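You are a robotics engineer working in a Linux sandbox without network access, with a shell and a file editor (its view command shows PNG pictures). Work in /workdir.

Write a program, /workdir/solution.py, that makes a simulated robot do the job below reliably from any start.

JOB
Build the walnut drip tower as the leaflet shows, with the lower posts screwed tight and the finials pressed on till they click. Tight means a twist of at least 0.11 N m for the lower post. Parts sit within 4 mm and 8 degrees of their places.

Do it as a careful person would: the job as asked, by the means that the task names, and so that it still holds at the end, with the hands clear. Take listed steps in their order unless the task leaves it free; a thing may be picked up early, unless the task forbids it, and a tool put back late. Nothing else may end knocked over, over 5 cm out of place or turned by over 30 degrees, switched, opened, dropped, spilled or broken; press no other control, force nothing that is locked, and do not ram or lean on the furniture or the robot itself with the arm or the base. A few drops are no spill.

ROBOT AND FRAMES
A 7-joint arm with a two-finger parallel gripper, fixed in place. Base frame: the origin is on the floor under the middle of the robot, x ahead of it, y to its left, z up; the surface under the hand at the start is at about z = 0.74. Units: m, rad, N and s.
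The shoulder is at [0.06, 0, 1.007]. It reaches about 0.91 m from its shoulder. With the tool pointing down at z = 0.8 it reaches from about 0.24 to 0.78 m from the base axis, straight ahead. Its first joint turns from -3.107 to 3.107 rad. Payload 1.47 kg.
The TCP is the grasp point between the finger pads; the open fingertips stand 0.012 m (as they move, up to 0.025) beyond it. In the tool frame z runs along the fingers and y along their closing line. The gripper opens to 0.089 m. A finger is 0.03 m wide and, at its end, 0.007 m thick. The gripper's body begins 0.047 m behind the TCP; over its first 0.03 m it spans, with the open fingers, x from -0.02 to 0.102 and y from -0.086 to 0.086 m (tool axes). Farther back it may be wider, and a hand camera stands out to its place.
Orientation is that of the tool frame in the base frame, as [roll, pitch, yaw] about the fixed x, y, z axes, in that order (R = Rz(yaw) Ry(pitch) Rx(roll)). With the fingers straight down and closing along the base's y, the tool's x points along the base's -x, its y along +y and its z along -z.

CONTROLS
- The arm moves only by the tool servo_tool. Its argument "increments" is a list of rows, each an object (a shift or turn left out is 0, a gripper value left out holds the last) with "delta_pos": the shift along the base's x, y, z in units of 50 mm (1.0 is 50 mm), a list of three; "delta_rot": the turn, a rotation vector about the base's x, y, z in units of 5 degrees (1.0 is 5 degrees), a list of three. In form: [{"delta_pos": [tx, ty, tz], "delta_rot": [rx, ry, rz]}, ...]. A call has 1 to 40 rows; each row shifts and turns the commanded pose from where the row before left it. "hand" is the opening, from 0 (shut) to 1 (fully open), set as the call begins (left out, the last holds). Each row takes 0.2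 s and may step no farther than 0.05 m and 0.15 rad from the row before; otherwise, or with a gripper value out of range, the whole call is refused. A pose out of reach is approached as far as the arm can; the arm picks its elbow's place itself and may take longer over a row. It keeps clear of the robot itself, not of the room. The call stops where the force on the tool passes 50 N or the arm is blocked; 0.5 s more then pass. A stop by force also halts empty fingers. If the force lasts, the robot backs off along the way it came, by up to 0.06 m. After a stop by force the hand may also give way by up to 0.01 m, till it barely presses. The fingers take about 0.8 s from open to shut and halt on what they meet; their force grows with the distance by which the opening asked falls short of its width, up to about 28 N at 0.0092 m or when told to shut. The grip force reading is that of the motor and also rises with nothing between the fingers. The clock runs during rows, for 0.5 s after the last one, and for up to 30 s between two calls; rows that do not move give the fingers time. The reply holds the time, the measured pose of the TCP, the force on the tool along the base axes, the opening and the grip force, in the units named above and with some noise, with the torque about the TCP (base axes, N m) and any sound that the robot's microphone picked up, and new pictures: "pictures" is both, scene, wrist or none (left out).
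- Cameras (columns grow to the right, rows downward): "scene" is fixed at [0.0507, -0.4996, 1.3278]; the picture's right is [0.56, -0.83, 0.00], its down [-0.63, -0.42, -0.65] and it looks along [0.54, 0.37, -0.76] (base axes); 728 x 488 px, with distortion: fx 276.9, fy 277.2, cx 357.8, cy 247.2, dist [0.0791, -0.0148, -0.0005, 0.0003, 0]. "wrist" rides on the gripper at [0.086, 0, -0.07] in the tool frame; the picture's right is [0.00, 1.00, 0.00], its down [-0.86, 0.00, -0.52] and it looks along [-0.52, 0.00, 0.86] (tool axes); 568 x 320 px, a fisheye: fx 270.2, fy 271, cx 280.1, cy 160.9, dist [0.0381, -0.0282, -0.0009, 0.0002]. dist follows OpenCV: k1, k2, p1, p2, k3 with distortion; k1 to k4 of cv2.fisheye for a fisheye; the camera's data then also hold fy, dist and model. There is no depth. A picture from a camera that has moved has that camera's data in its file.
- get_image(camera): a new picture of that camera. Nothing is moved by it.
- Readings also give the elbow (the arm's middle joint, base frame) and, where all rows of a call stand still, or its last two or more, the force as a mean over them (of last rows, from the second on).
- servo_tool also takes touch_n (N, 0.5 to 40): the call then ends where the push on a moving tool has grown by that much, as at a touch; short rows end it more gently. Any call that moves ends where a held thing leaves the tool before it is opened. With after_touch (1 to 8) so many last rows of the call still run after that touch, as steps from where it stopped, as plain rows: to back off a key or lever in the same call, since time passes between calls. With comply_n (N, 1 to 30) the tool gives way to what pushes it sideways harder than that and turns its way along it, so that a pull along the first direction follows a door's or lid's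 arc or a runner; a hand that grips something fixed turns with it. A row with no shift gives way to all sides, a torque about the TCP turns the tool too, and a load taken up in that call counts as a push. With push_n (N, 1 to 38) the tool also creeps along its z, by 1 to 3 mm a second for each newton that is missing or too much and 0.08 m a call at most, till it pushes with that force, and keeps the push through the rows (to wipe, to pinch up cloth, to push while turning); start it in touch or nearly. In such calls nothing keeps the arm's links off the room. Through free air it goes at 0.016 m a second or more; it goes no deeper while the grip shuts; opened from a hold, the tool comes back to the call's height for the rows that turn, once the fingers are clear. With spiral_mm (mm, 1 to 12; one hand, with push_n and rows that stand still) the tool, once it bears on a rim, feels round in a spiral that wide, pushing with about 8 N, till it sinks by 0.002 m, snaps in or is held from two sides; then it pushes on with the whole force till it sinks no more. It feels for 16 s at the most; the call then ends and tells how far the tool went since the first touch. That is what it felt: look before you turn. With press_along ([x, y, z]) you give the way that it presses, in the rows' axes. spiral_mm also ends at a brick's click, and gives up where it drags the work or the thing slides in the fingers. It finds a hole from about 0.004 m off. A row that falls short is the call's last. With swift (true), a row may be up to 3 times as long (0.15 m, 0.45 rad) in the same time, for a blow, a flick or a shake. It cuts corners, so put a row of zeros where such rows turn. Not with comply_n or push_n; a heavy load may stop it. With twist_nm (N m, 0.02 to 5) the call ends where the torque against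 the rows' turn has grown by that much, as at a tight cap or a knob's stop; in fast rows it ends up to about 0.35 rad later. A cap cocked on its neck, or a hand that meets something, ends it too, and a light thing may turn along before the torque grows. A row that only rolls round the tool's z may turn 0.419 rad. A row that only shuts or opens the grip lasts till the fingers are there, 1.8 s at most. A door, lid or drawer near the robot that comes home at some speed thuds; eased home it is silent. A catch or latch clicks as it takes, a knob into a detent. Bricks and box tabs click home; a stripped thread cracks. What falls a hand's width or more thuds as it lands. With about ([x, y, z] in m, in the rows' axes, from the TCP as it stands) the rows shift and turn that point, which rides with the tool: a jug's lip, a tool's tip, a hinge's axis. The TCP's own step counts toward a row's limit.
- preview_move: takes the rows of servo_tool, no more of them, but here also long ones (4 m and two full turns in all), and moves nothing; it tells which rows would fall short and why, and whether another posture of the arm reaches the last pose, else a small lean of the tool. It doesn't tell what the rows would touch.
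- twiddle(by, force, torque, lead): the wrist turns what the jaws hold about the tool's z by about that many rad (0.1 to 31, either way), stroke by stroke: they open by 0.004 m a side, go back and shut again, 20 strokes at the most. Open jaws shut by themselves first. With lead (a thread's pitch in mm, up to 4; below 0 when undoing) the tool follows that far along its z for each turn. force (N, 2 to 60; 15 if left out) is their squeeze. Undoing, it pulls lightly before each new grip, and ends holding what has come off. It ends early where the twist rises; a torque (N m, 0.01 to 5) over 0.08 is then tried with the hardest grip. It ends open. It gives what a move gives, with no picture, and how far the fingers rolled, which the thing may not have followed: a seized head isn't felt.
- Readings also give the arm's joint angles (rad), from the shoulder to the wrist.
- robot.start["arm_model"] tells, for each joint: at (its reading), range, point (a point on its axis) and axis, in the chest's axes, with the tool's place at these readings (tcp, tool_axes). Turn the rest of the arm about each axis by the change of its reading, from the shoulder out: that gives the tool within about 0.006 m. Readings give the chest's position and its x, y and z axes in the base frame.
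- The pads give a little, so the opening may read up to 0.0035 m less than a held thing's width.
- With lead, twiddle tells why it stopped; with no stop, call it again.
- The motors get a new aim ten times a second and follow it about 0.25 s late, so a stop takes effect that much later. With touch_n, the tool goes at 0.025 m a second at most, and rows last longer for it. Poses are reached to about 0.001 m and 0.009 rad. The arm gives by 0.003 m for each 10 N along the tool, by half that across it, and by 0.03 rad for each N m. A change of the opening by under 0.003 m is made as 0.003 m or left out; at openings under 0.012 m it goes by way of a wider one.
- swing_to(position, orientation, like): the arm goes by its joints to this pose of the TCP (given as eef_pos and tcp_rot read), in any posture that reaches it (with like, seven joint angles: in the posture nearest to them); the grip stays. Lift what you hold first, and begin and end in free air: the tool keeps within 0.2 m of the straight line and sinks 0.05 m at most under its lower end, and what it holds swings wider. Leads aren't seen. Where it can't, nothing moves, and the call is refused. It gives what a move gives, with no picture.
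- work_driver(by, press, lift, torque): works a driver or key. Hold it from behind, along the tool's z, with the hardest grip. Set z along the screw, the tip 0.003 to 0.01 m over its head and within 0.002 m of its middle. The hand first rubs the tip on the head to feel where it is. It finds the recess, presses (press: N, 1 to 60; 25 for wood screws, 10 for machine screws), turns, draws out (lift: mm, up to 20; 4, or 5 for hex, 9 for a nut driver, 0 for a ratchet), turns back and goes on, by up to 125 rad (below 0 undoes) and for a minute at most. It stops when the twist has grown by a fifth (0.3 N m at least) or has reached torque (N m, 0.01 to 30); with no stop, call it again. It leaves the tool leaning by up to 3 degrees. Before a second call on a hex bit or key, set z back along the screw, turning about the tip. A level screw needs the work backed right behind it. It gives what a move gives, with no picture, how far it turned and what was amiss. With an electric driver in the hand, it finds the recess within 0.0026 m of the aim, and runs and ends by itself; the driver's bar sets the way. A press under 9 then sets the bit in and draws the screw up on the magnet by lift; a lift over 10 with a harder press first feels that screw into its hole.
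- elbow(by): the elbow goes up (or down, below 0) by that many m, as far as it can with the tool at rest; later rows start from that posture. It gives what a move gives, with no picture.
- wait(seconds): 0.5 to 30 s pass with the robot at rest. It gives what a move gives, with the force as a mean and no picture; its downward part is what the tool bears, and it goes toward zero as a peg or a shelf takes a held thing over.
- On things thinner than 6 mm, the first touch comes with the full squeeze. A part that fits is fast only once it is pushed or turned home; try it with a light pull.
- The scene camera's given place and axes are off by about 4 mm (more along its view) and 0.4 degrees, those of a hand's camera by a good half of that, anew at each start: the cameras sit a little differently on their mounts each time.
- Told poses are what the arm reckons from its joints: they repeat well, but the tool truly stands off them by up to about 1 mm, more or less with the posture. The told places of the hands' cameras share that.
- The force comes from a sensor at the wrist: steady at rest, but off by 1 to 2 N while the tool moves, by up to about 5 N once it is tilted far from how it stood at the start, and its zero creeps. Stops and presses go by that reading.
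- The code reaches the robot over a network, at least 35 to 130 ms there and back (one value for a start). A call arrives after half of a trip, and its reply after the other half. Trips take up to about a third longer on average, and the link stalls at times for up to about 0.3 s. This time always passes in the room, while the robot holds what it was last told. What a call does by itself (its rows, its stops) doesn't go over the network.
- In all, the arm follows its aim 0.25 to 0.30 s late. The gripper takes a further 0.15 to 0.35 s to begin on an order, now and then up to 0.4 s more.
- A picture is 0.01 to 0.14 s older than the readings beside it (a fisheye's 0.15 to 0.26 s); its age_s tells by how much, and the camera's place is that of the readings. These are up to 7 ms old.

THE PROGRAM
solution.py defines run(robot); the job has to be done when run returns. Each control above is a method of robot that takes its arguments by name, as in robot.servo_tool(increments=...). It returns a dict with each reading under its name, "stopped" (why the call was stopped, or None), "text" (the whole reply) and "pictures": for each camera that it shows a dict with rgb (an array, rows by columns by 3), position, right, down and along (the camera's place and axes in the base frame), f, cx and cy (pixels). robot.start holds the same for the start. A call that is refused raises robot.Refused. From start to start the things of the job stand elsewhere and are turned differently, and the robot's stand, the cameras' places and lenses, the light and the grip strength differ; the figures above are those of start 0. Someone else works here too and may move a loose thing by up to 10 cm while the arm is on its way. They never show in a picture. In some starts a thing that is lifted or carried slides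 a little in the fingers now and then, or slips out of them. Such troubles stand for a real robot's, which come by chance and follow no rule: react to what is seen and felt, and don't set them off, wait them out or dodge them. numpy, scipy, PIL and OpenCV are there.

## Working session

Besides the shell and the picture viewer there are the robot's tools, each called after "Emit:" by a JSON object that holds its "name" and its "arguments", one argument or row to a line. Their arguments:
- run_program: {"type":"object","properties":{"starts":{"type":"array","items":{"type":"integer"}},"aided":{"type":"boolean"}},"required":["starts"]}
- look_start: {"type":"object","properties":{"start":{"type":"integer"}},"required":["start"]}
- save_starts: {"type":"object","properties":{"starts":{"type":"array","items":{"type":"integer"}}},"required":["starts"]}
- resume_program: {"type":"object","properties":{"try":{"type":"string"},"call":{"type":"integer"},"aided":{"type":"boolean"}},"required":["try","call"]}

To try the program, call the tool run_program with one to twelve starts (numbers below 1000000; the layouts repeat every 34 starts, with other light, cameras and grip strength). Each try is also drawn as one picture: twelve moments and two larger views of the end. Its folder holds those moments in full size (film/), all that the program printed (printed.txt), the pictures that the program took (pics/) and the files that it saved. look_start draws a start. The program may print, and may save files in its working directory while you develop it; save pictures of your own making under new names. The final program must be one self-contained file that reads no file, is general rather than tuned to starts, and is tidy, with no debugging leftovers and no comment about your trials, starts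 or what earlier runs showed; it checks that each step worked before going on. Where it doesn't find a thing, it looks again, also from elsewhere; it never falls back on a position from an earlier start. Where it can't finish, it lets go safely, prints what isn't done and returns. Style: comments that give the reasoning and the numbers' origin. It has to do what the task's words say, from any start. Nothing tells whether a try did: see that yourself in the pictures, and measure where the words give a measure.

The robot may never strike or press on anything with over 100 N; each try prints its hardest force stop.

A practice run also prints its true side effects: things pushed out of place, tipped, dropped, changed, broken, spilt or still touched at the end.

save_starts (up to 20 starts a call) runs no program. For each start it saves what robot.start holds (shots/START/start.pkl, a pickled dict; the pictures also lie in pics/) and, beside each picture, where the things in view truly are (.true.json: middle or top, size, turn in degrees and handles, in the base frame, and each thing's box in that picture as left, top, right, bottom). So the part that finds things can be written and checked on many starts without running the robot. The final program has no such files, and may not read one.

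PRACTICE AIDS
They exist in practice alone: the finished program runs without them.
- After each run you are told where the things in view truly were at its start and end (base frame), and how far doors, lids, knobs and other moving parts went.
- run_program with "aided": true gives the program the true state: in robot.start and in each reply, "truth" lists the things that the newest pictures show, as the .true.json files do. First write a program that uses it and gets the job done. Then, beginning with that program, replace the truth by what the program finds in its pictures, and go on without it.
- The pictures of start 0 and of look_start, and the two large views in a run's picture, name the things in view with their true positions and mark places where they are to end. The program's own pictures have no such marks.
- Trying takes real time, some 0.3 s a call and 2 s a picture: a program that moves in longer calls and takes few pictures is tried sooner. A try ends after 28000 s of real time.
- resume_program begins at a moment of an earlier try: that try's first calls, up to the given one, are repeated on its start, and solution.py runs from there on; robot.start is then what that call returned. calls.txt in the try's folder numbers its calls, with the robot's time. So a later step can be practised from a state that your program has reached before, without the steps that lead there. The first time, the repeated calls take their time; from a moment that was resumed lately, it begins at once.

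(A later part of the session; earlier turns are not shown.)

View /workdir/v/a.png

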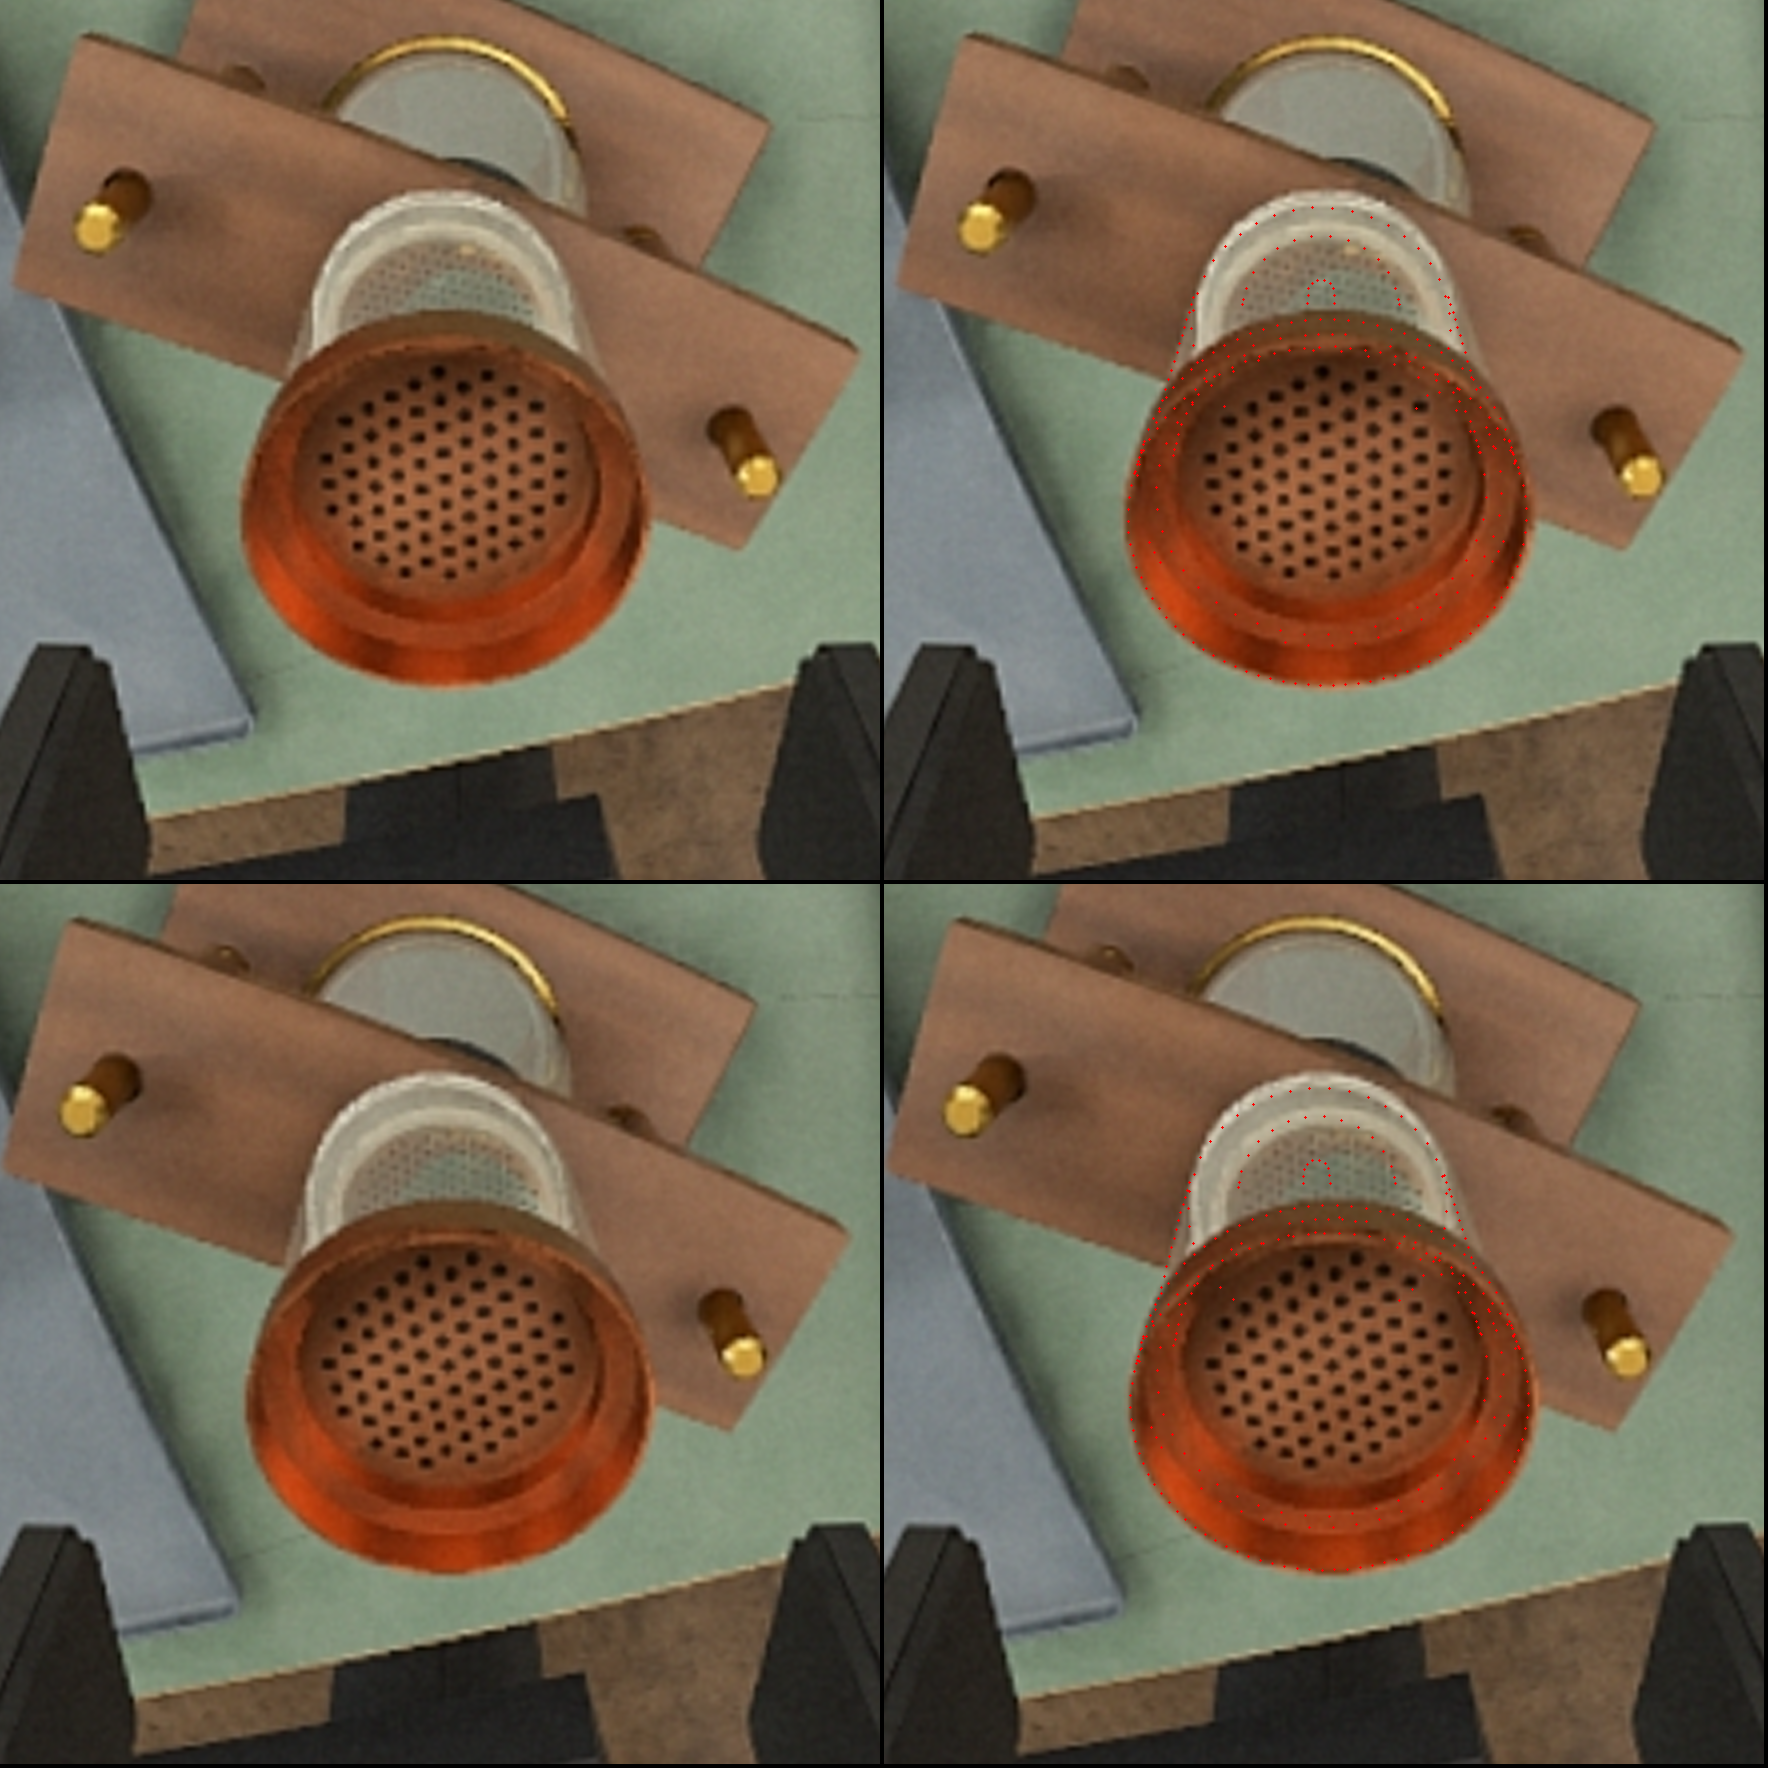

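```bash
cd /workdir; ls; wc -l src/*; cat src/70_job.py
```

```text
dd.py
dev_hooks.py
dev_survey.py
dv.py
ed.py
fix006.pkl
fix008.pkl
geo.py
glass_true.pkl
kin0.py
lib0.py
m1.py
m2.py
mk.py
mont.py
ov.py
pics
pv.py
refine.py
runs
rz.py
shots
showlog.py
solution.py
src
src_v1
start0
stock
t_close.py
t_core.py
t_dry.py
t_find.py
t_hold.py
t_holder.py
t_hunt.py
t_lie.py
t_plan.py
t_rebin.py
t_rec.py
t_route.py
t_rz.py
t_side.py
t_stock.py
t_up.py
tab.py
tab2.py
tr.sh
tv.py
v
   105 src/10_geom.py
   207 src/20_shapes.py
   319 src/30_arm.py
   262 src/40_sight.py
   269 src/50_find.py
   151 src/60_plan.py
   886 src/70_job.py
  2199 total


# ------------------------------------------------------------------ the job

# The leaflet's steps, in mm. side: which post the part sits on. seat: the height
# of its foot over the table. entry: how much higher it stands when it rests on
# the rim of its mate. hover: from how much higher it can come in sideways.
# mate: the part that centres it, as an index into the tower (0 is the base).
Step = namedtuple("Step", "shape side seat entry hover mate")
STEPS = [Step(LOWER_POST, -1, 18, 10, 25, 0), Step(LOWER_POST, 1, 18, 10, 25, 0),
         Step(CARAFE, 0, 18, 2.5, 25, 0), Step(COVER, 0, 110, 8, 24, 3),
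         Step(SHELF, 0, 140, 35, 48, 0), Step(RING, 0, 142, 8, 26, 5),
         Step(BREW_GLASS, 0, 134, 13, 36, 6), Step(FILTER, 0, 162, 66, 80, 7),
         Step(DISH, 0, 222, 6, 22, 7),
         Step(UPPER_POST, -1, 150, 25, 38, 1), Step(UPPER_POST, 1, 150, 25, 38, 2),
         Step(SHELF, 0, 278, 20, 33, 0),
         Step(FINIAL, -1, 288, 10, 24, 10), Step(FINIAL, 1, 288, 10, 24, 11),
         Step(RING, 0, 280, 8, 26, 12), Step(VALVE, 0, 256, 14, 52, 15),
         Step(WATER_GLASS, 0, 285, 18, 31, 16), Step(LID, 0, 374, 7, 20, 17)]

# The parts that are easiest to tell come first, and then rule out their places for the others.
LISTING = [[SHELF], [RING], [LID], [COVER], [DISH], [FILTER], [LOWER_POST], [UPPER_POST], [VALVE], [FINIAL],
           [CARAFE, WATER_GLASS, BREW_GLASS]]
SUPPORTS = {LOWER_POST: COLLAR, UPPER_POST: COLLAR, SHELF: RIBS}
# The tilts, in degrees, at which a part that has fallen over comes to rest.
ANY_TILT = tuple(range(0, 181, 20))
RESTING_TILTS = {LOWER_POST: (0, 14, 66, 78, 90, 102, 114), UPPER_POST: (0, 14, 66, 78, 90, 102, 114),
                 COVER: ANY_TILT, RING: ANY_TILT, DISH: ANY_TILT, LID: ANY_TILT, SHELF: (0,),
                 CARAFE: (0, 18, 90, 105, 120, 180), FILTER: (0, 20, 40, 70, 90, 108, 126, 145),
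                 FINIAL: (0, 60, 90, 120, 180), VALVE: (40, 62, 80, 100, 125, 180),
                 BREW_GLASS: (20, 46, 62, 77, 90, 105, 180), WATER_GLASS: (20, 46, 62, 77, 90, 105, 180)}
# The tilts at which a part may be let go on a free spot, the most useful first: from up to
# 80 degrees a disc falls flat on its foot. Last come those at which it is merely moved.
DISC_RESTS = (0, 40, 60, 72, 80, 180)
RELEASE_TILTS = {LOWER_POST: (0, 90), UPPER_POST: (0, 90), CARAFE: (0, 20, 90, 120, 180), SHELF: (0,),
                 COVER: DISC_RESTS, RING: DISC_RESTS, DISH: DISC_RESTS, LID: (0, 40, 60, 72, 80, 110, 143),
                 FILTER: (0, 25, 45, 108), FINIAL: (0, 18, 90, 110, 135, 180), VALVE: (0, 61, 80, 100, 180),
                 BREW_GLASS: (0, 90, 75, 110, 180), WATER_GLASS: (0, 90, 75, 110, 180)}
UPRIGHT_POST = Thing(LOWER_POST, grasps(LOWER_POST)[0].hand.inverse())      # as the hand holds it for screwing


def least_rating(shape):
    """Below this a fit is taken for chance; glass shows weakly at best."""
    return 0.15 if shape.colour == "glass" else 0.25


def sure(thing):
    """Whether a fit to close pictures is beyond doubt; the thin, shiny parts show fewer edges than the others."""
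    thin = thing.shape in (LOWER_POST, UPPER_POST, FILTER, VALVE)
    return thing.rating > (0.23 if thing.shape.colour == "glass" else 0.38 if thin else 0.45)


def squash(shape, grasp):
    """How far a grasp squeezes a part. Taken across, the rubber ring would fold in shut fingers; 12 mm give 2 N."""
    return 12 * MM * (shape is RING and grasp.width > 0.025)


def overlap(a, b):
    """Whether two things would have to pass through each other, or one lies in the other's hollow."""
    apart = a.middle - b.middle
    if (np.linalg.norm(apart) < min(a.shape.radius, b.shape.radius, 0.03)
            and abs(apart[2]) < 0.4 * (a.shape.height + b.shape.height)):
        return True
    return min(a.distance(b.pose.apply(b.shape.core)).min(), b.distance(a.pose.apply(a.shape.core)).min()) < -3 * MM


def camera_pose(eye, yaw, slant=0.0):
    """The hand's pose that has its camera at eye, looking down, or back toward the hand by slant."""
    pose = hand_pose([0, 0, 0], yaw, LENS_TILT - slant)
    return pose.shifted(eye - pose.apply(LENS.p))


class Builder:
    """The job, and what is known of the room as it goes on."""

    def __init__(self, robot):
        self.robot, self.arm, self.room, self.camera = robot, Arm(robot), Room(), Camera()
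        self.held = None            # the part in the hand, with its pose in the tool frame as last seen
        self.grasp = None           # how it was taken, or how it has sat since it last slid
        self.trays = []
        self.lost = []              # the parts that have to be looked for, where they were last
        self.misses = []            # where parts were reached for in vain

    # ---- moving and looking

    def balls(self, width=None):
        """The hand, at its present opening and at another, with the part in it."""
        balls = padded_balls(*(round(w, 4) for w in (self.arm.width, width) if w is not None))
        if not self.held:
            return balls
        # A part that is barely held may swing.
        return np.vstack([balls, skin_balls(self.held) + [0, 0, 0, 0.02 * np.isinf(self.grasp.cost)]])

    def view(self):
        return View(self.camera, self.arm.reply["pictures"]["wrist"], self.arm.pose, self.arm.width)

    def move(self, poses, **options):
        """Follow poses, watching the part in the hand. True if nothing stopped the arm."""
        through = self.arm.follow(poses, **options)
        if self.held and (not through or self.arm.width < self.grasp.width - 4 * MM):
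            # Fingers that have lost their part need a moment to shut.
            self.arm.read(self.robot.wait(seconds=1.0))
        if self.held and self.arm.width < 3 * MM:
            lost, self.held = self.carried(), None
            raise Lost(f"the {lost.shape.name} has slipped out of the fingers", lost)
        if self.held and self.arm.width < self.grasp.width - 4 * MM:
            self.follow_fall()
            raise Trouble(f"the {self.held.shape.name} has slipped and is barely held")
        return through

    def follow_fall(self):
        """The fingers have caught a falling part by a narrower place, such as a post's pin: find how it hangs now."""
        shape, balls = self.held.shape, hand_balls(self.arm.width + 4 * MM)
        poses = (self.arm.pose.inverse() @ self.carried().pose.raised(-fall) for fall in np.arange(0, 0.2, MM))
        pose = next(pose for pose in poses if (shape.distance(pose.local(balls[:, :3])) - balls[:, 3]).min() > 0)
        self.held = Thing(shape, pose)
        self.grasp = self.grasp._replace(hand=pose.inverse(), width=self.arm.width, cost=np.inf)
        self.check_hold(self.rise(0.035))

    def feel(self, goal, force=5, step=0.003):
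        """Go straight and slowly toward a pose, until something is touched. True if nothing was."""
        return self.move(line(self.arm.aim, goal, step), touch_n=force)

    def travel(self, goal, width):
        """Go to a pose by a free way, in stretches short enough to keep the elbow in check. True if it was reached."""
        way = self.arm.aim, goal, self.balls(width)
        legs = self.held and self.room.route(*way, laden=True) or self.room.route(*way)
        if not legs:
            if self.room.gap([self.arm.aim], self.balls()) < 0.005:
                self.feel(self.arm.aim.raised(0.025))
            raise Trouble("there is no free way for the arm")
        poses = [pose for leg in legs for pose in arc(*leg, 0.035 if self.held else 0.045)]
        # The elbow strays by up to 2 cm a row.
        rooms = self.room.elbow_room(postures(poses))
        while poses:
            rows = next((rows for rows in (12, 8, 5) if rooms[:rows].min() > rows * 0.02), 3)
            stretch, poses, rooms = poses[:rows], poses[rows:], rooms[rows:]
            if not self.move([*line(self.arm.aim, stretch[0], 0.048), *stretch[1:]], rest=2, width=width):
                return False
            self.arm.lift_elbow()
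        return np.linalg.norm(self.arm.pose.p - goal.p) < 0.01

    def untangle(self, width):
        """Wound up, the arm reckons its pose up to 4 mm wrong and soon meets a joint's stop.

        It unwinds high up, on its way in from 0.42 m, where the upper arm stands upright and the hand hardly sways.
        """
        ways = ([from_polar([outward(self.arm.pose.p) + aside, radius, height, 0, 0, 0]) for radius in (0.42, 0.30)]
                for aside in (0, -0.3, 0.3, -0.6, 0.6) for height in (1.25, 1.30))
        way = next((way for way in ways if self.room.gap(way, self.balls(width)) > 0.049), None)
        if way and (self.travel(way[0], width) or self.room.gap([self.arm.pose], self.balls()) > 0.049):
            self.arm.unwind(way[1])

    def go(self, goal, width=None):
        """Go to a pose, arrive there in the posture that is planned with, and take a picture."""
        for _ in range(3):
            if self.arm.wound:
                self.untangle(width)
            arrived = self.travel(goal, width)
            if not self.arm.wound:
                break
        if not arrived:
            raise Stopped("the arm was stopped on its way")
        self.move(line(self.arm.aim, goal, 0.02), rest=1, look=True)
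        return self.view()

    def visit(self, options, width=None, gap=0.012):
        """A picture from the first of some poses that the arm can get to with room to spare: a list of one or none."""
        balls = self.balls(width)
        free = (pose for pose in options if postures([pose]).spare[0] > 0.006 and self.room.gap([pose], balls) > gap)
        for pose in islice(free, 4):
            if self.room.route(self.arm.aim, pose, balls):
                with suppress(Stopped):
                    return [self.go(pose, width)]
        return []

    def side_view(self, hand, width=None):
        """A picture from beside a pose of the hand, to go with one from that pose."""
        options = [backed(hand, back).shifted(hand.R[:, 1] * side) for side in (0.07, -0.07) for back in (0.02, 0.06)]
        return self.visit(sorted(options, key=lambda pose: np.linalg.norm(pose.p - self.arm.pose.p)), width, 0.018)

    @contextmanager
    def minding(self, thing):
        """Keep clear of a thing for a while, whether or not it is really there."""
        self.room.doubtful.append(thing)
        try:
            yield
        finally:
            self.room.doubtful.remove(thing)

    def others(self, *things):
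        return [thing for thing in self.room.things if thing not in things]

    def floor(self, spot):
        """The height of the table or the tray at a place."""
        return TABLE + TRAY.FLOOR * any(TRAY.beyond(tray.pose.local(spot)) < 0 for tray in self.trays)

    # ---- taking stock

    def survey(self, offset=0.0):
        """Pictures of the whole table from above, along a zigzag of places round the robot."""
        stations = list(zip((np.arange(-65, 86, 15) + offset) * DEG, (0.60, 0.33) * 6))
        views = []
        for angle, radius in stations[::-1] if outward(self.arm.pose.p) > 10 * DEG else stations:
            views += self.visit([camera_pose(SHOULDER * [1, 1, 0] + heading(angle) * radius + UP * z, angle)
                                 for z in (1.15, 1.22, 1.30)], 0.0, 0.04)
        return views

    def take_stock(self):
        """Find the table, what stands on it and all the parts."""
        # Until the table has been seen, the hand keeps above the tallest parts, the posts.
        overhead = Thing(Board("scene camera", (120, 120, 200), [], None),
                         Pose(self.robot.start["pictures"]["scene"]["position"]).raised(-0.05))
        self.room.fixtures = [overhead, Thing(Board("unseen", (1600, 2000, 190), [], None), Pose([1.0, 0, TABLE]))]
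        self.arm.straight(self.arm.aim.raised(max(0.0, 1.10 - self.arm.pose.p[2])), 0.045, width=0.0)
        self.arm.unwind(from_polar([outward(self.arm.pose.p), 0.36, 1.12, 0, 0.2, 0]))
        views = self.survey()
        pixels = np.vstack([view.rgb[view.clear > 0][::20] for view in views])
        green = (pixels[:, 1] > 1.08 * pixels[:, 0]) & (pixels[:, 1] > 1.05 * pixels[:, 2]) & (pixels[:, 1] > 60)
        self.camera.gain = TABLE_GREEN / np.median(pixels[green], 0)
        chart = Chart(views)
        table = self.room.table = chart.table_top()
        self.trays = chart.trays(table)
        found = self.candidates(BASE, views, chart, ())
        if not found:
            raise Trouble("the base is nowhere to be seen")
        base = found[0]
        # Behind the table stands a higher bench with the leaflet, so the hand keeps this side of the far edge.
        far = table.pose.R[:, 0] * np.sign(table.pose.R[:, 0] @ table.pose.p)
        bench = Thing(Board("bench", (400, 3000, 650), [], None),
                      table.pose.shifted(far * (table.shape.half[0] + 0.21)))
        self.room.bins = chart.clutter(table, self.trays + [base])
        self.room.fixtures = [overhead, bench] + self.trays + self.room.bins
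        self.room.tower = [base]
        self.calibrate(views)
        for tray in self.trays:
            self.refit_tray(tray, views, 0.005, (6, 4, 3, 2, 1.5))
        for shapes in LISTING:
            self.list_standing(shapes, views, chart)
        for shape in sum(LISTING, []):
            # A part that isn't known could be knocked over, so it is looked for before anything else is done.
            for _ in range(self.missing(shape)):
                self.adopt(self.comb(self.track_down(shape, views)))
        self.list_supports(views, chart)

    def list_supports(self, views, chart):
        """Add the collars and ribs under posts and shelves, and the holders, whether empty or not."""
        standing = [thing for thing in self.room.loose if thing.pose.tilt < 20 * DEG]
        supports = [self.beneath(thing, SUPPORTS[thing.shape]) for thing in standing if thing.shape in SUPPORTS]
        for shape, holder in HOLDERS.items():
            found = self.candidates(holder, views, chart, (), 0.3)
            found += [thing for thing in standing if thing.shape is shape]
            supports += [self.beneath(thing, holder) for thing in found if self.floor(thing.middle) > TABLE
                         and all(np.linalg.norm((thing.middle - old.middle)[:2]) > 0.03 for old in supports)][:1]
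        self.room.fixtures += supports

    def beneath(self, thing, shape):
< truncated lines 316-659 >
...ng, np.arange(0, 6.2, 15 * DEG))
                if min(room_after(way * k * 0.01) for k in (1, 2, 3)) > min(room_after(0), 0.005) - 2 * MM]
        # A little chance in the choice keeps a push that has failed from being tried over and over.
        away = (thing.middle - SHOULDER) * [1, 1, 0]
        ways.sort(key=lambda way: CHANCE.uniform(0, 0.01) - room_after(way * 0.03) - room_after(way * 0.12) / 2
                  + way @ unit(away) * max(np.linalg.norm(away) - 0.68, 0))
        heights = [skin[:, 2].min() + 0.003, min(skin[:, 2].min() + 0.013, thing.middle[2]), skin[:, 2].max() - 0.003]
        for way, aside, height, lean, spin in product(ways, (0, 0.008, -0.008, 0.016, -0.016), heights,
                                                      (0, 0.3, 0.6, 0.85), (90, -90, 0, 180)):
            tip = np.r_[thing.middle[:2], height + 0.015 * np.sin(lean)] + cross(way, UP) * aside
            hand = backed(hand_pose(tip, bearing(way) + spin * DEG, lean), tip_depth(0))
            while (thing.distance(hand.apply(balls[:, :3])) - balls[:, 3]).min() < 2 * MM:
                hand = hand.shifted(-way * 2 * MM)
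            end = hand.shifted(way * 0.032)
            stroke = line(hand, end, 0.004) + line(end, backed(end, 0.06), 0.01)
            if (self.room.gap([hand], balls) > MM > self.room.gap([hand.shifted(way * 0.006)], balls)
                    and self.room.gap(line(backed(hand, 0.06), hand, 0.004), balls) > MM
                    and self.room.gap(stroke, balls, [thing]) > MM):
                self.go(backed(hand, 0.06), 0.0)
                if self.feel(hand):
                    self.feel(end)
                self.arm.straight(backed(self.arm.aim, 0.06), 0.015)
                return True
        return False

    def loosen(self, thing):
        """Give a part that can't be grasped more room, by pushing it or by taking a neighbour away."""
        if not self.nudge(thing):
            skin = thing.pose.apply(thing.shape.skin)
            gaps = {other: other.distance(skin).min() for other in self.room.loose if other is not thing}
            if any(self.put_aside(other) for other in sorted(gaps, key=gaps.get) if gaps[other] < 0.05):
                return
            self.misses.append(thing)
        self.room.loose.remove(thing)
        raise Lost(f"the {thing.shape.name} can't be grasped where it is", thing)

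    def put_in_holder(self, thing):
        """Stand a glass or the valve in its holder, if that can be done with one grasp."""
        shape = thing.shape
        holder = next((other for other in self.room.fixtures if other.shape is HOLDERS.get(shape)), None)
        if not holder or thing.pose.tilt < 8 * DEG and np.linalg.norm((thing.middle - holder.middle)[:2]) < 0.01:
            return False
        holder = self.beneath(holder, holder.shape)
        places, hover = spins(shape, holder.pose), holder.shape.height + 0.014
        plan = self.plan(thing, places, hover)
        if not plan:
            return False

        def locate(view, _):
            return fit([holder], [view], [0.002, 0.002, 0, 0, 0, 0], [self.carried()], (6, 4, 3, 2))[0][0].pose

        self.take(plan)
        self.set_in(locate, 0.013, 0.005, 5, hover, self.carry(places, hover, plan.grasp)[1])
        self.room.loose.append(self.carried())
        self.let_go()
        return True

    def free_hand(self):
        """Get rid of the held part without harm: on a free spot, or at worst gently right where the hand is."""
        shape = self.held.shape
        for places in self.rests(shape):
            if self.held and best_hold(self.room, places, self.grasp, 0.025, []):
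                self.set_down(places)
        if self.held:
            self.feel(self.arm.aim.raised(TABLE - self.arm.aim.p[2]), 4, 0.005)
            left = self.carried()
            self.let_go()
            raise Lost(f"the {shape.name} was left where it was", left)

    # ---- building

    @property
    def step(self):
        return STEPS[len(self.room.tower) - 1]

    def seat(self, step):
        """Where a step's part belongs, going by how its mate really stands."""
        base, mate = self.room.tower[0], self.room.tower[step.mate]
        pose = base.pose @ Pose([step.side * POST_X, 0, step.seat * MM])
        if step.mate:
            pose.p[:2] = mate.pose.apply(UP * mate.shape.height)[:2]
        elif step.shape is SHELF:
            left, right = [t.pose.apply(UP * t.shape.height) for t in self.room.tower
                           if t.shape in (LOWER_POST, UPPER_POST)][-2:]
            pose = Pose([*(left + right)[:2] / 2, pose.p[2]], turn(UP * bearing(right - left)))
        return pose

    def refit_tower(self, views):
        """Bring the tower in line with pictures. Near parts count most, as they show largest."""
        others = self.room.loose + ([self.carried()] if self.held else [])
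        solid = [thing for thing in self.room.tower if thing.shape.colour != "glass"]
        if views:
            moved, _ = fit(solid, views, [0.002, 0.002, 0, 0, 0, 0.02], others, (6, 4, 3, 2, 1.5))
            motion = moved[0].pose @ solid[0].pose.inverse()
            self.room.tower = [Thing(thing.shape, motion @ thing.pose) for thing in self.room.tower]

    def screw_down(self):
        """Turn a lower post until its twist rises to 0.15 N m, a third more than is asked."""
        post = self.carried()
        if self.held.pose.tilt < np.pi - 2 * DEG or np.linalg.norm(self.held.middle - UPRIGHT_POST.middle) > 4 * MM:
            # The wrist turns about the tool's axis, so a leaning or slipped hold has to be changed first.
            self.let_go()
            self.room.loose.append(post)
            upright = [grasp for grasp in grasps(LOWER_POST)
                       if grasp.hand.tilt > np.pi - DEG and abs(grasp.hand.p[0]) < MM]
            plan = plan_move(self.room, self.arm.aim, post, 0.01, spins(LOWER_POST, post.pose), 0.01, upright)
            if not plan:
                raise Trouble("the lower post is out of reach for the upright hand")
            self.grip(plan)
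        # The thread has a pitch of 1 mm, and a call's 30 rad are nearly five turns.
        for _ in range(4):
            self.arm.read(self.robot.twiddle(by=30, force=20, torque=0.15, lead=1.0))
            if "torque asked" in self.arm.reply["text"]:
                return
        self.room.loose.append(post)
        self.let_go()
        raise Trouble("the lower post doesn't tighten")

    def press_home(self, finial):
        """Press a finial on with the shut fingertips, as the pads would slide on it. True if it has clicked."""
        for lean in LEANS:
            press = hand_pose(UP * FINIAL.height, 0, lean)
            press = Grasp(backed(press, tip_depth(0)), 0, 0, 0.02, padded_balls(0), 0)
            best = best_hold(self.room, spins(FINIAL, finial.pose), press, 0.02, [finial])
            if best:
                break
        else:
            raise Trouble("the finial is out of reach for pressing")
        over = best[1].raised(0.02) @ press.hand
        self.go(over, 0.0)
        # A push fit takes 35 N at most, and arm and fingers together give by 7 mm for each 10 N.
        for force in (25, 33, 40):
            if "snap" not in self.arm.heard:
                self.feel(over.raised(-0.06), force, 0.002)
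                self.arm.straight(over, 0.01)
        return "snap" in self.arm.heard

    def inspect(self, step, views):
        """See that the part just set stands in its place, and add it to the tower."""
        shape = step.shape
        self.room.tower.append(Thing(shape, self.seat(step)))
        try:
            views += self.side_view(self.arm.pose)
            self.refit_tower(views)
            if not self.in_place(self.remeasure(expected := self.room.tower[-1], views), step):
                views = self.look_round(expected.middle) or views
        finally:
            expected = self.room.tower.pop()
        seen = self.remeasure(expected, views)
        if seen and not self.in_place(seen, step):
            self.room.loose.append(seen)
            raise Trouble(f"the {shape.name} sits askew")
        if not seen:
            # It was felt to go in, so it counts as in place unless it turns up elsewhere.
            with self.minding(expected):
                found = self.hunt(expected)
            if sure(found) and not self.in_place(found, step):
                self.room.loose.append(found)
                raise Trouble(f"the {shape.name} is not in its place")
        # The seat leaves the part a millimetre of play, and the carafe's ring a little more.
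        play = (2 if shape is CARAFE else 0.7) * MM
        spread = [play, play, 0.0003, 0.008, 0.008, 0.01]
        (placed,), _ = fit([expected], views, spread, self.others(), (5, 4, 3, 2, 1.5))
        self.room.tower.append(Thing(shape, placed.pose.raised(expected.pose.p[2] - placed.pose.p[2])))

    def in_place(self, thing, step):
        """Whether a part is seen well within the 4 mm and 8 degrees that are allowed."""
        seat = Thing(step.shape, self.seat(step))
        return thing and np.linalg.norm(thing.middle - seat.middle) < 3.5 * MM and thing.pose.tilt < 5 * DEG

    def in_turn(self):
        """The loose parts in the order of their use: of two alike, one on the base or else the farther goes first."""
        return sorted(self.room.loose,
                      key=lambda thing: -np.linalg.norm((thing.middle - SHOULDER)[:2]) - self.over_base(thing))

    def mount(self, step):
        """Fetch a step's part and set it in its place, or at least bring it where that can be done."""
        def locate(view, again):
            if shape is not SHELF:
                self.refit_tower([view])
            elif again:
                # A shelf in the hand hides the posts, which show only from beside the tower.
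                over = self.arm.aim
                self.refit_tower(self.side_view(over))
                self.check_hold(self.go(over))
            return self.seat(step)

        shape, hover = step.shape, step.hover * MM
        parts = [thing for thing in self.in_turn() if thing.shape is shape]
        if not parts:
            raise Lost(f"no {shape.name} is to be seen", Thing(shape, self.seat(step)))
        if shape not in (LOWER_POST, FINIAL) and self.in_place(parts[0], step):
            self.room.loose.remove(parts[0])
            with self.minding(parts[0]):
                views = self.look_round(parts[0].middle)
            return self.inspect(step, views or [self.rise(0.01)])
        places = spins(shape, self.seat(step))
        for thing in parts[:1] if self.over_base(parts[0]) else parts:
            # A glass that is picked up lying swings in the fingers, which hardly shows; so it is stood up first.
            if thing.pose.tilt > 8 * DEG and (self.put_in_holder(thing) or shape is CARAFE and self.put_aside(thing)):
                return
            plan = self.plan(thing, places, hover)
            if plan:
                break
        else:
            if not any(self.put_aside(thing) for thing in parts):
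                self.loosen(parts[0])
            return
        self.take(plan)
        self.arm.heard = ""
        # A lower post or a finial stands 3 mm high until it is screwed or pressed home.
        slack, push = (6.5, 8) if shape in (LOWER_POST, FINIAL) else (np.clip(0.6 * step.entry, 3, 5), 5)
        self.set_in(locate, step.entry * MM, slack * MM, push, hover, self.carry(places, hover, plan.grasp)[1])
        if shape is LOWER_POST:
            self.screw_down()
        placed = self.carried()
        view = self.let_go()
        if shape is FINIAL:
            with self.minding(placed):
                if not self.press_home(placed):
                    raise Lost("the finial doesn't click", placed)
            self.room.tower.append(Thing(shape, self.seat(step)))
        else:
            self.inspect(step, [view])

    def shut_in(self):
        """The parts from which the tower will keep the arm by the time they are needed."""
        parts, base, later = self.in_turn(), self.room.tower[0], Room()
        later.fixtures, later.tower = self.room.fixtures, list(self.room.tower)
        for step in STEPS[len(self.room.tower) - 1:]:
            for thing in [thing for thing in parts if thing.shape is step.shape][:1]:
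                parts.remove(thing)
                if step is not self.step and not any(
                        best_hold(later, spins(thing.shape, thing.pose), grasp, self.lift_for(thing), [])
                        for grasp in grasps(thing.shape) + spare_grasps(thing.shape) * int(thing.pose.tilt > 8 * DEG)):
                    yield thing
            later.tower.append(Thing(step.shape, base.pose @ Pose([step.side * POST_X, 0, step.seat * MM])))

    def clear_way(self):
        """Move one part that lies on the base or would get shut in, if there is one. True if one was moved."""
        on_base = [thing for thing in self.room.loose if thing.shape is not self.step.shape and self.over_base(thing)]
        return any(self.put_in_holder(thing) or self.put_aside(thing) for thing in on_base + list(self.shut_in()))

    def build(self):
        """Work through the leaflet. After a setback, the hand is freed and what is lost is found before going on."""
        self.take_stock()
        setbacks = 0
        while len(self.room.tower) <= len(STEPS):
            done = len(self.room.tower)
            try:
                if self.held:
                    self.free_hand()
                elif self.lost:
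                    # A few searches of the whole table are enough.
                    setbacks += 4 * (not self.recover())
                elif not self.clear_way():
                    self.mount(self.step)
            except (Trouble, self.robot.Refused) as trouble:
                print(f"Step {done}: {trouble}.")
                if isinstance(trouble, Lost):
                    self.lost.append(trouble.thing)
            setbacks = 0 if len(self.room.tower) > done else setbacks + 1
            self.room.whim = 1.5 * (setbacks > 5)
            if setbacks > 30:
                raise Trouble(f"the {self.step.shape.name} could not be set in place")

    def withdraw(self):
        """Leave the hand empty, high up and near the robot."""
        if self.held:
            with suppress(Trouble):
                self.free_hand()
        for radius, height in product((0.3, 0.45), (1.25, 1.32)):
            with suppress(Trouble):
                self.go(from_polar([outward(self.arm.pose.p), radius, height, 0, 0, 0]))
                return


def run(robot):
    builder = Builder(robot)
    try:
        builder.build()
    except (Trouble, robot.Refused) as trouble:
        left = STEPS[max(len(builder.room.tower) - 1, 0):]
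        print(f"Giving up: {trouble}. Not in place:", ", ".join(step.shape.name for step in left))
    with suppress(robot.Refused):
        builder.withdraw()
```

```bash
cd /workdir; sed -n 238,420p src/70_job.py
```

```text
        for shapes in LISTING:
            self.list_standing(shapes, views, chart)
        for shape in sum(LISTING, []):
            # A part that isn't known could be knocked over, so it is looked for before anything else is done.
            for _ in range(self.missing(shape)):
                self.adopt(self.comb(self.track_down(shape, views)))
        self.list_supports(views, chart)

    def list_supports(self, views, chart):
        """Add the collars and ribs under posts and shelves, and the holders, whether empty or not."""
        standing = [thing for thing in self.room.loose if thing.pose.tilt < 20 * DEG]
        supports = [self.beneath(thing, SUPPORTS[thing.shape]) for thing in standing if thing.shape in SUPPORTS]
        for shape, holder in HOLDERS.items():
            found = self.candidates(holder, views, chart, (), 0.3)
            found += [thing for thing in standing if thing.shape is shape]
            supports += [self.beneath(thing, holder) for thing in found if self.floor(thing.middle) > TABLE
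                         and all(np.linalg.norm((thing.middle - old.middle)[:2]) > 0.03 for old in supports)][:1]
        self.room.fixtures += supports

    def beneath(self, thing, shape):
        """A shape that stands on the floor under a thing."""
        return Thing(shape, Pose([*thing.pose.p[:2], self.floor(thing.pose.p)], turn(UP * thing.pose.yaw)))

    def refit_tray(self, tray, views, spread, reaches):
        tray.place(fit([tray], views, [spread, spread, 0, 0, 0, 4 * spread], self.others(tray), reaches)[0][0].pose)

    def calibrate(self, views):
        """Find how the camera sits on its mount, from pictures of the base all round."""
        base = self.room.tower[0]
        views = best_views(views, base.middle, 4)
        for yaw, z in ((-2.0, 1.0), (-1.4, 0.935), (0.2, 0.935), (2.0, 0.935)):
            views += self.visit([hand_pose([*base.pose.p[:2], z], outward(base.pose.p) + yaw)], 0.0)
        base = Thing(BASE, Pose([*base.pose.p[:2], TABLE], turn(UP * base.pose.yaw)))
        self.room.tower, _ = fit([base], views, [0.005, 0.005, 0.0003, 0, 0, 0.05], mount=[0.003] * 3 + [0.005] * 3,
                                 reaches=(8, 6, 4, 3, 2, 1.5, 1.2, 1.2))

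    def candidates(self, shape, views, chart, tilts, least=None, near=None, share=0.35):
        """Things of a shape that the pictures show and that are not known yet, the surest first."""
        def possible(thing):
            low = thing.middle * [1, 1, 0] + UP * (TABLE + 0.05)
            return (self.room.table.distance(thing.middle) < -5 * MM and not any(overlap(thing, old) for old in known)
                    and not any(box.distance(low) < -0.03 for box in self.room.bins))

        known = self.room.loose + self.room.tower
        # The shelves lie 7 mm above their tray, and a part that was dropped may lie on the base or a shelf.
        spots = [np.r_[spot[:2], self.floor(spot) + 0.005 * (shape is SHELF)]
                 for spot in chart.spots(shape.colour, bool(tilts), self.room.table, share)]
        spots += [board.pose.apply([x, y, board.shape.height]) for board in self.room.tower if not board.shape.round
                  for x in TILE * np.arange(-1.5, 2) for y in (-TILE, 0, TILE) if abs(y) < board.shape.half[1]]
        spots = [spot for spot in spots if near is None or np.linalg.norm((spot - near)[:2]) < 0.2]
        found = []
        for thing in search(shape, views, spots, tilts, self.room.things, possible):
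            if thing.rating > (least or least_rating(shape)) and not any(overlap(thing, old) for old in found):
                found.append(thing)
        return found

    def missing(self, shape):
        return sum(step.shape is shape for step in STEPS) - sum(thing.shape is shape for thing in self.room.things)

    def list_standing(self, shapes, views, chart):
        """Add the parts of some shapes that clearly stand upright."""
        found = [thing for shape in shapes for thing in self.candidates(shape, views, chart, (), 0.33)]
        for thing in sorted(found, key=lambda thing: -thing.rating):
            if self.missing(thing.shape) > 0 and not any(overlap(thing, old) for old in self.room.loose):
                self.room.loose.append(thing)

    def adopt(self, thing):
        """Take a fit for a loose part, unless it is mere chance. Reaching for it will tell."""
        if thing.rating > 0.8 * least_rating(thing.shape):
            self.room.loose.append(thing)
        return thing in self.room.loose

    def look_round(self, point):
        """Pictures of a place from above it, to the left, nearer the robot and to the right."""
        views, toward = [], outward(point)
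        # The hand is on the robot's side of the camera, and needs room there.
        middle = SHOULDER + heading(toward) * np.clip(np.linalg.norm((point - SHOULDER)[:2]), 0.42, 0.75)
        for side in (-1.9, np.pi, 1.9):
            eye = (middle + heading(toward + side) * 0.09) * [1, 1, 0]
            back = np.clip(np.arctan2((eye - point) @ heading(toward), 0.3), 0, LENS_TILT)
            options = [camera_pose(eye + UP * z, toward, back + slant)
                       for z in (1.04, 1.12, 1.2, 1.28, 1.36) for slant in (0, -0.3) if z > point[2] + 0.15]
            views += self.visit(options, 0.0, 0.03)
        return views

    def look_close(self, thing):
        """Slanting pictures of a thing from three sides, as near as there is room."""
        views = []
        for side in (-2.0, 0.0, 2.0):
            hands = [(hand_pose([0, 0, 0], outward(thing.middle) + side + spin, lean), distance)
                     for distance, lean, spin in product((0.19, 0.23, 0.28), (-0.2, 0.1, 0.45, 0.8), (0, 0.5, -0.5))]
            with self.minding(thing):
                views += self.visit([hand.shifted(thing.middle - (hand @ LENS).apply(UP * distance))
                                     for hand, distance in hands], 0.0, 0.02)
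        return views

    def track_down(self, shape, views, last=None):
        """What is most like a missing part in some pictures, as a close look shows it; its rating may be 0.

        With last, the part as it was last known, only its surroundings are searched.
        """
        def tempered(thing, factor=1.0):
            misses = sum(np.linalg.norm(old.middle - thing.middle) < 0.015 for old in self.misses if old.shape is shape)
            return Thing(shape, thing.pose, thing.rating * factor * 0.8 ** misses)

        chart, near = Chart(views), last and last.middle
        # Seen from several sides, a standing part covers no one place of the table in all pictures.
        found = self.candidates(shape, views, chart, (), near=near, share=0.15)
        found += self.candidates(shape, views, chart, RESTING_TILTS[shape], near=near)
        found += filter(None, [self.remeasure(Thing(shape, self.seat(self.step)), views)] * (self.step.shape is shape))
        found = sorted(map(tempered, found), key=lambda thing: -thing.rating)
        found[1:1] = [last] if last in self.room.doubtful else []
        checked = [Thing(shape, Pose([0, 0, 0]))]
        while found and len(checked) <= 3 and not sure(checked[-1]):
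            alike = [thing for thing in found if overlap(thing, found[0])]
            found = [thing for thing in found if thing not in alike]
            close = self.look_close(alike[0])
            fits = [polish(thing, close + views * (len(close) < 2), self.others()) for thing in alike]
            checked.append(tempered(max(fits, key=lambda thing: thing.rating), 1.0 if len(close) > 1 else 0.7))
        return max(checked, key=lambda thing: thing.rating)

    def hunt(self, last):
        """Look for a part that isn't where it was: round that place, and then all over the table."""
        views = self.look_round(last.middle)
        # A part that fell may have hit others.
        for thing in self.room.loose * (bool(views) and last not in self.room.doubtful):
            if (np.linalg.norm((thing.middle - last.middle)[:2]) < 0.16 and best_views(views, thing.middle, 1)
                    and not self.remeasure(thing, views)):
                self.room.loose.remove(thing)
                self.room.doubtful.append(thing)
                self.lost.append(thing)
        return self.comb(self.track_down(last.shape, views, last))

    def recover(self):
        """Look for the first of the lost parts. True if it was found beyond doubt."""
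        last = self.lost[0]
        found = self.hunt(last)
        self.lost.remove(last)
        if last in self.room.doubtful:
            self.room.doubtful.remove(last)
        return self.adopt(found) and sure(found)

    def comb(self, found):
        """Unless what was found is beyond doubt, see whether new pictures of the whole table show something better."""
        if sure(found):
            return found
        other = self.track_down(found.shape, self.survey(CHANCE.uniform(3, 12)))
        return max(found, other, key=lambda thing: thing.rating)

    # ---- taking a part

    def remeasure(self, thing, views):
        """A known thing as new pictures show it, or None if it is no longer there."""
        if not views:
            return None
        others = self.others(thing)
        near = lattice(0.003, 0.001)
        guess = Thing(thing.shape, thing.pose.shifted(near[match(thing, views, near).argmax()]))
        lean = 0.02 if np.sin(thing.pose.tilt) < 0.1 else 0.1
        (guess,), _ = fit([guess], views, [0.003, 0.003, 0.002, lean, lean, lean], others, (6, 4))
        guess = settle(guess, views, others, 0.002, lean)
        return guess if guess.rating > least_rating(thing.shape) else None

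    def grounded(self, thing, views):
        """A thing that rests on the table or a tray is known better by that than by the pictures."""
        floor = self.floor(thing.middle)
        skin = thing.pose.apply(thing.shape.skin)
        lowest = skin[skin[:, 2].argmin()]
        if thing.pose.tilt > 3 * DEG and abs(self.floor(lowest) - lowest[2]) < 2.5 * MM:
            return Thing(thing.shape, thing.pose.raised(self.floor(lowest) - lowest[2]))
        if thing.pose.tilt > 3 * DEG or abs(thing.pose.p[2] - floor) > 4 * MM:
            return thing
        upright = Thing(thing.shape, Pose([*thing.middle[:2], floor], turn(UP * thing.pose.yaw)))
        return fit([upright], views, [0.002, 0.002, 0.0003, 0.004, 0.004, 0.02], self.others(thing))[0][0]

    def over_base(self, thing):
        skin = self.room.tower[0].pose.local(thing.pose.apply(thing.shape.skin))
        return (abs(skin[:, :2]) < BASE.half[:2]).all(1).any()

    def lift_for(self, thing):
        """How far a thing has to rise to be clear of its holder or seat, and of low neighbours."""
        hovers = [step.hover * MM for step in STEPS if step.shape is thing.shape and self.over_base(thing)]
        return max(hovers + [0.055 if thing.shape is VALVE else 0.035])
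```

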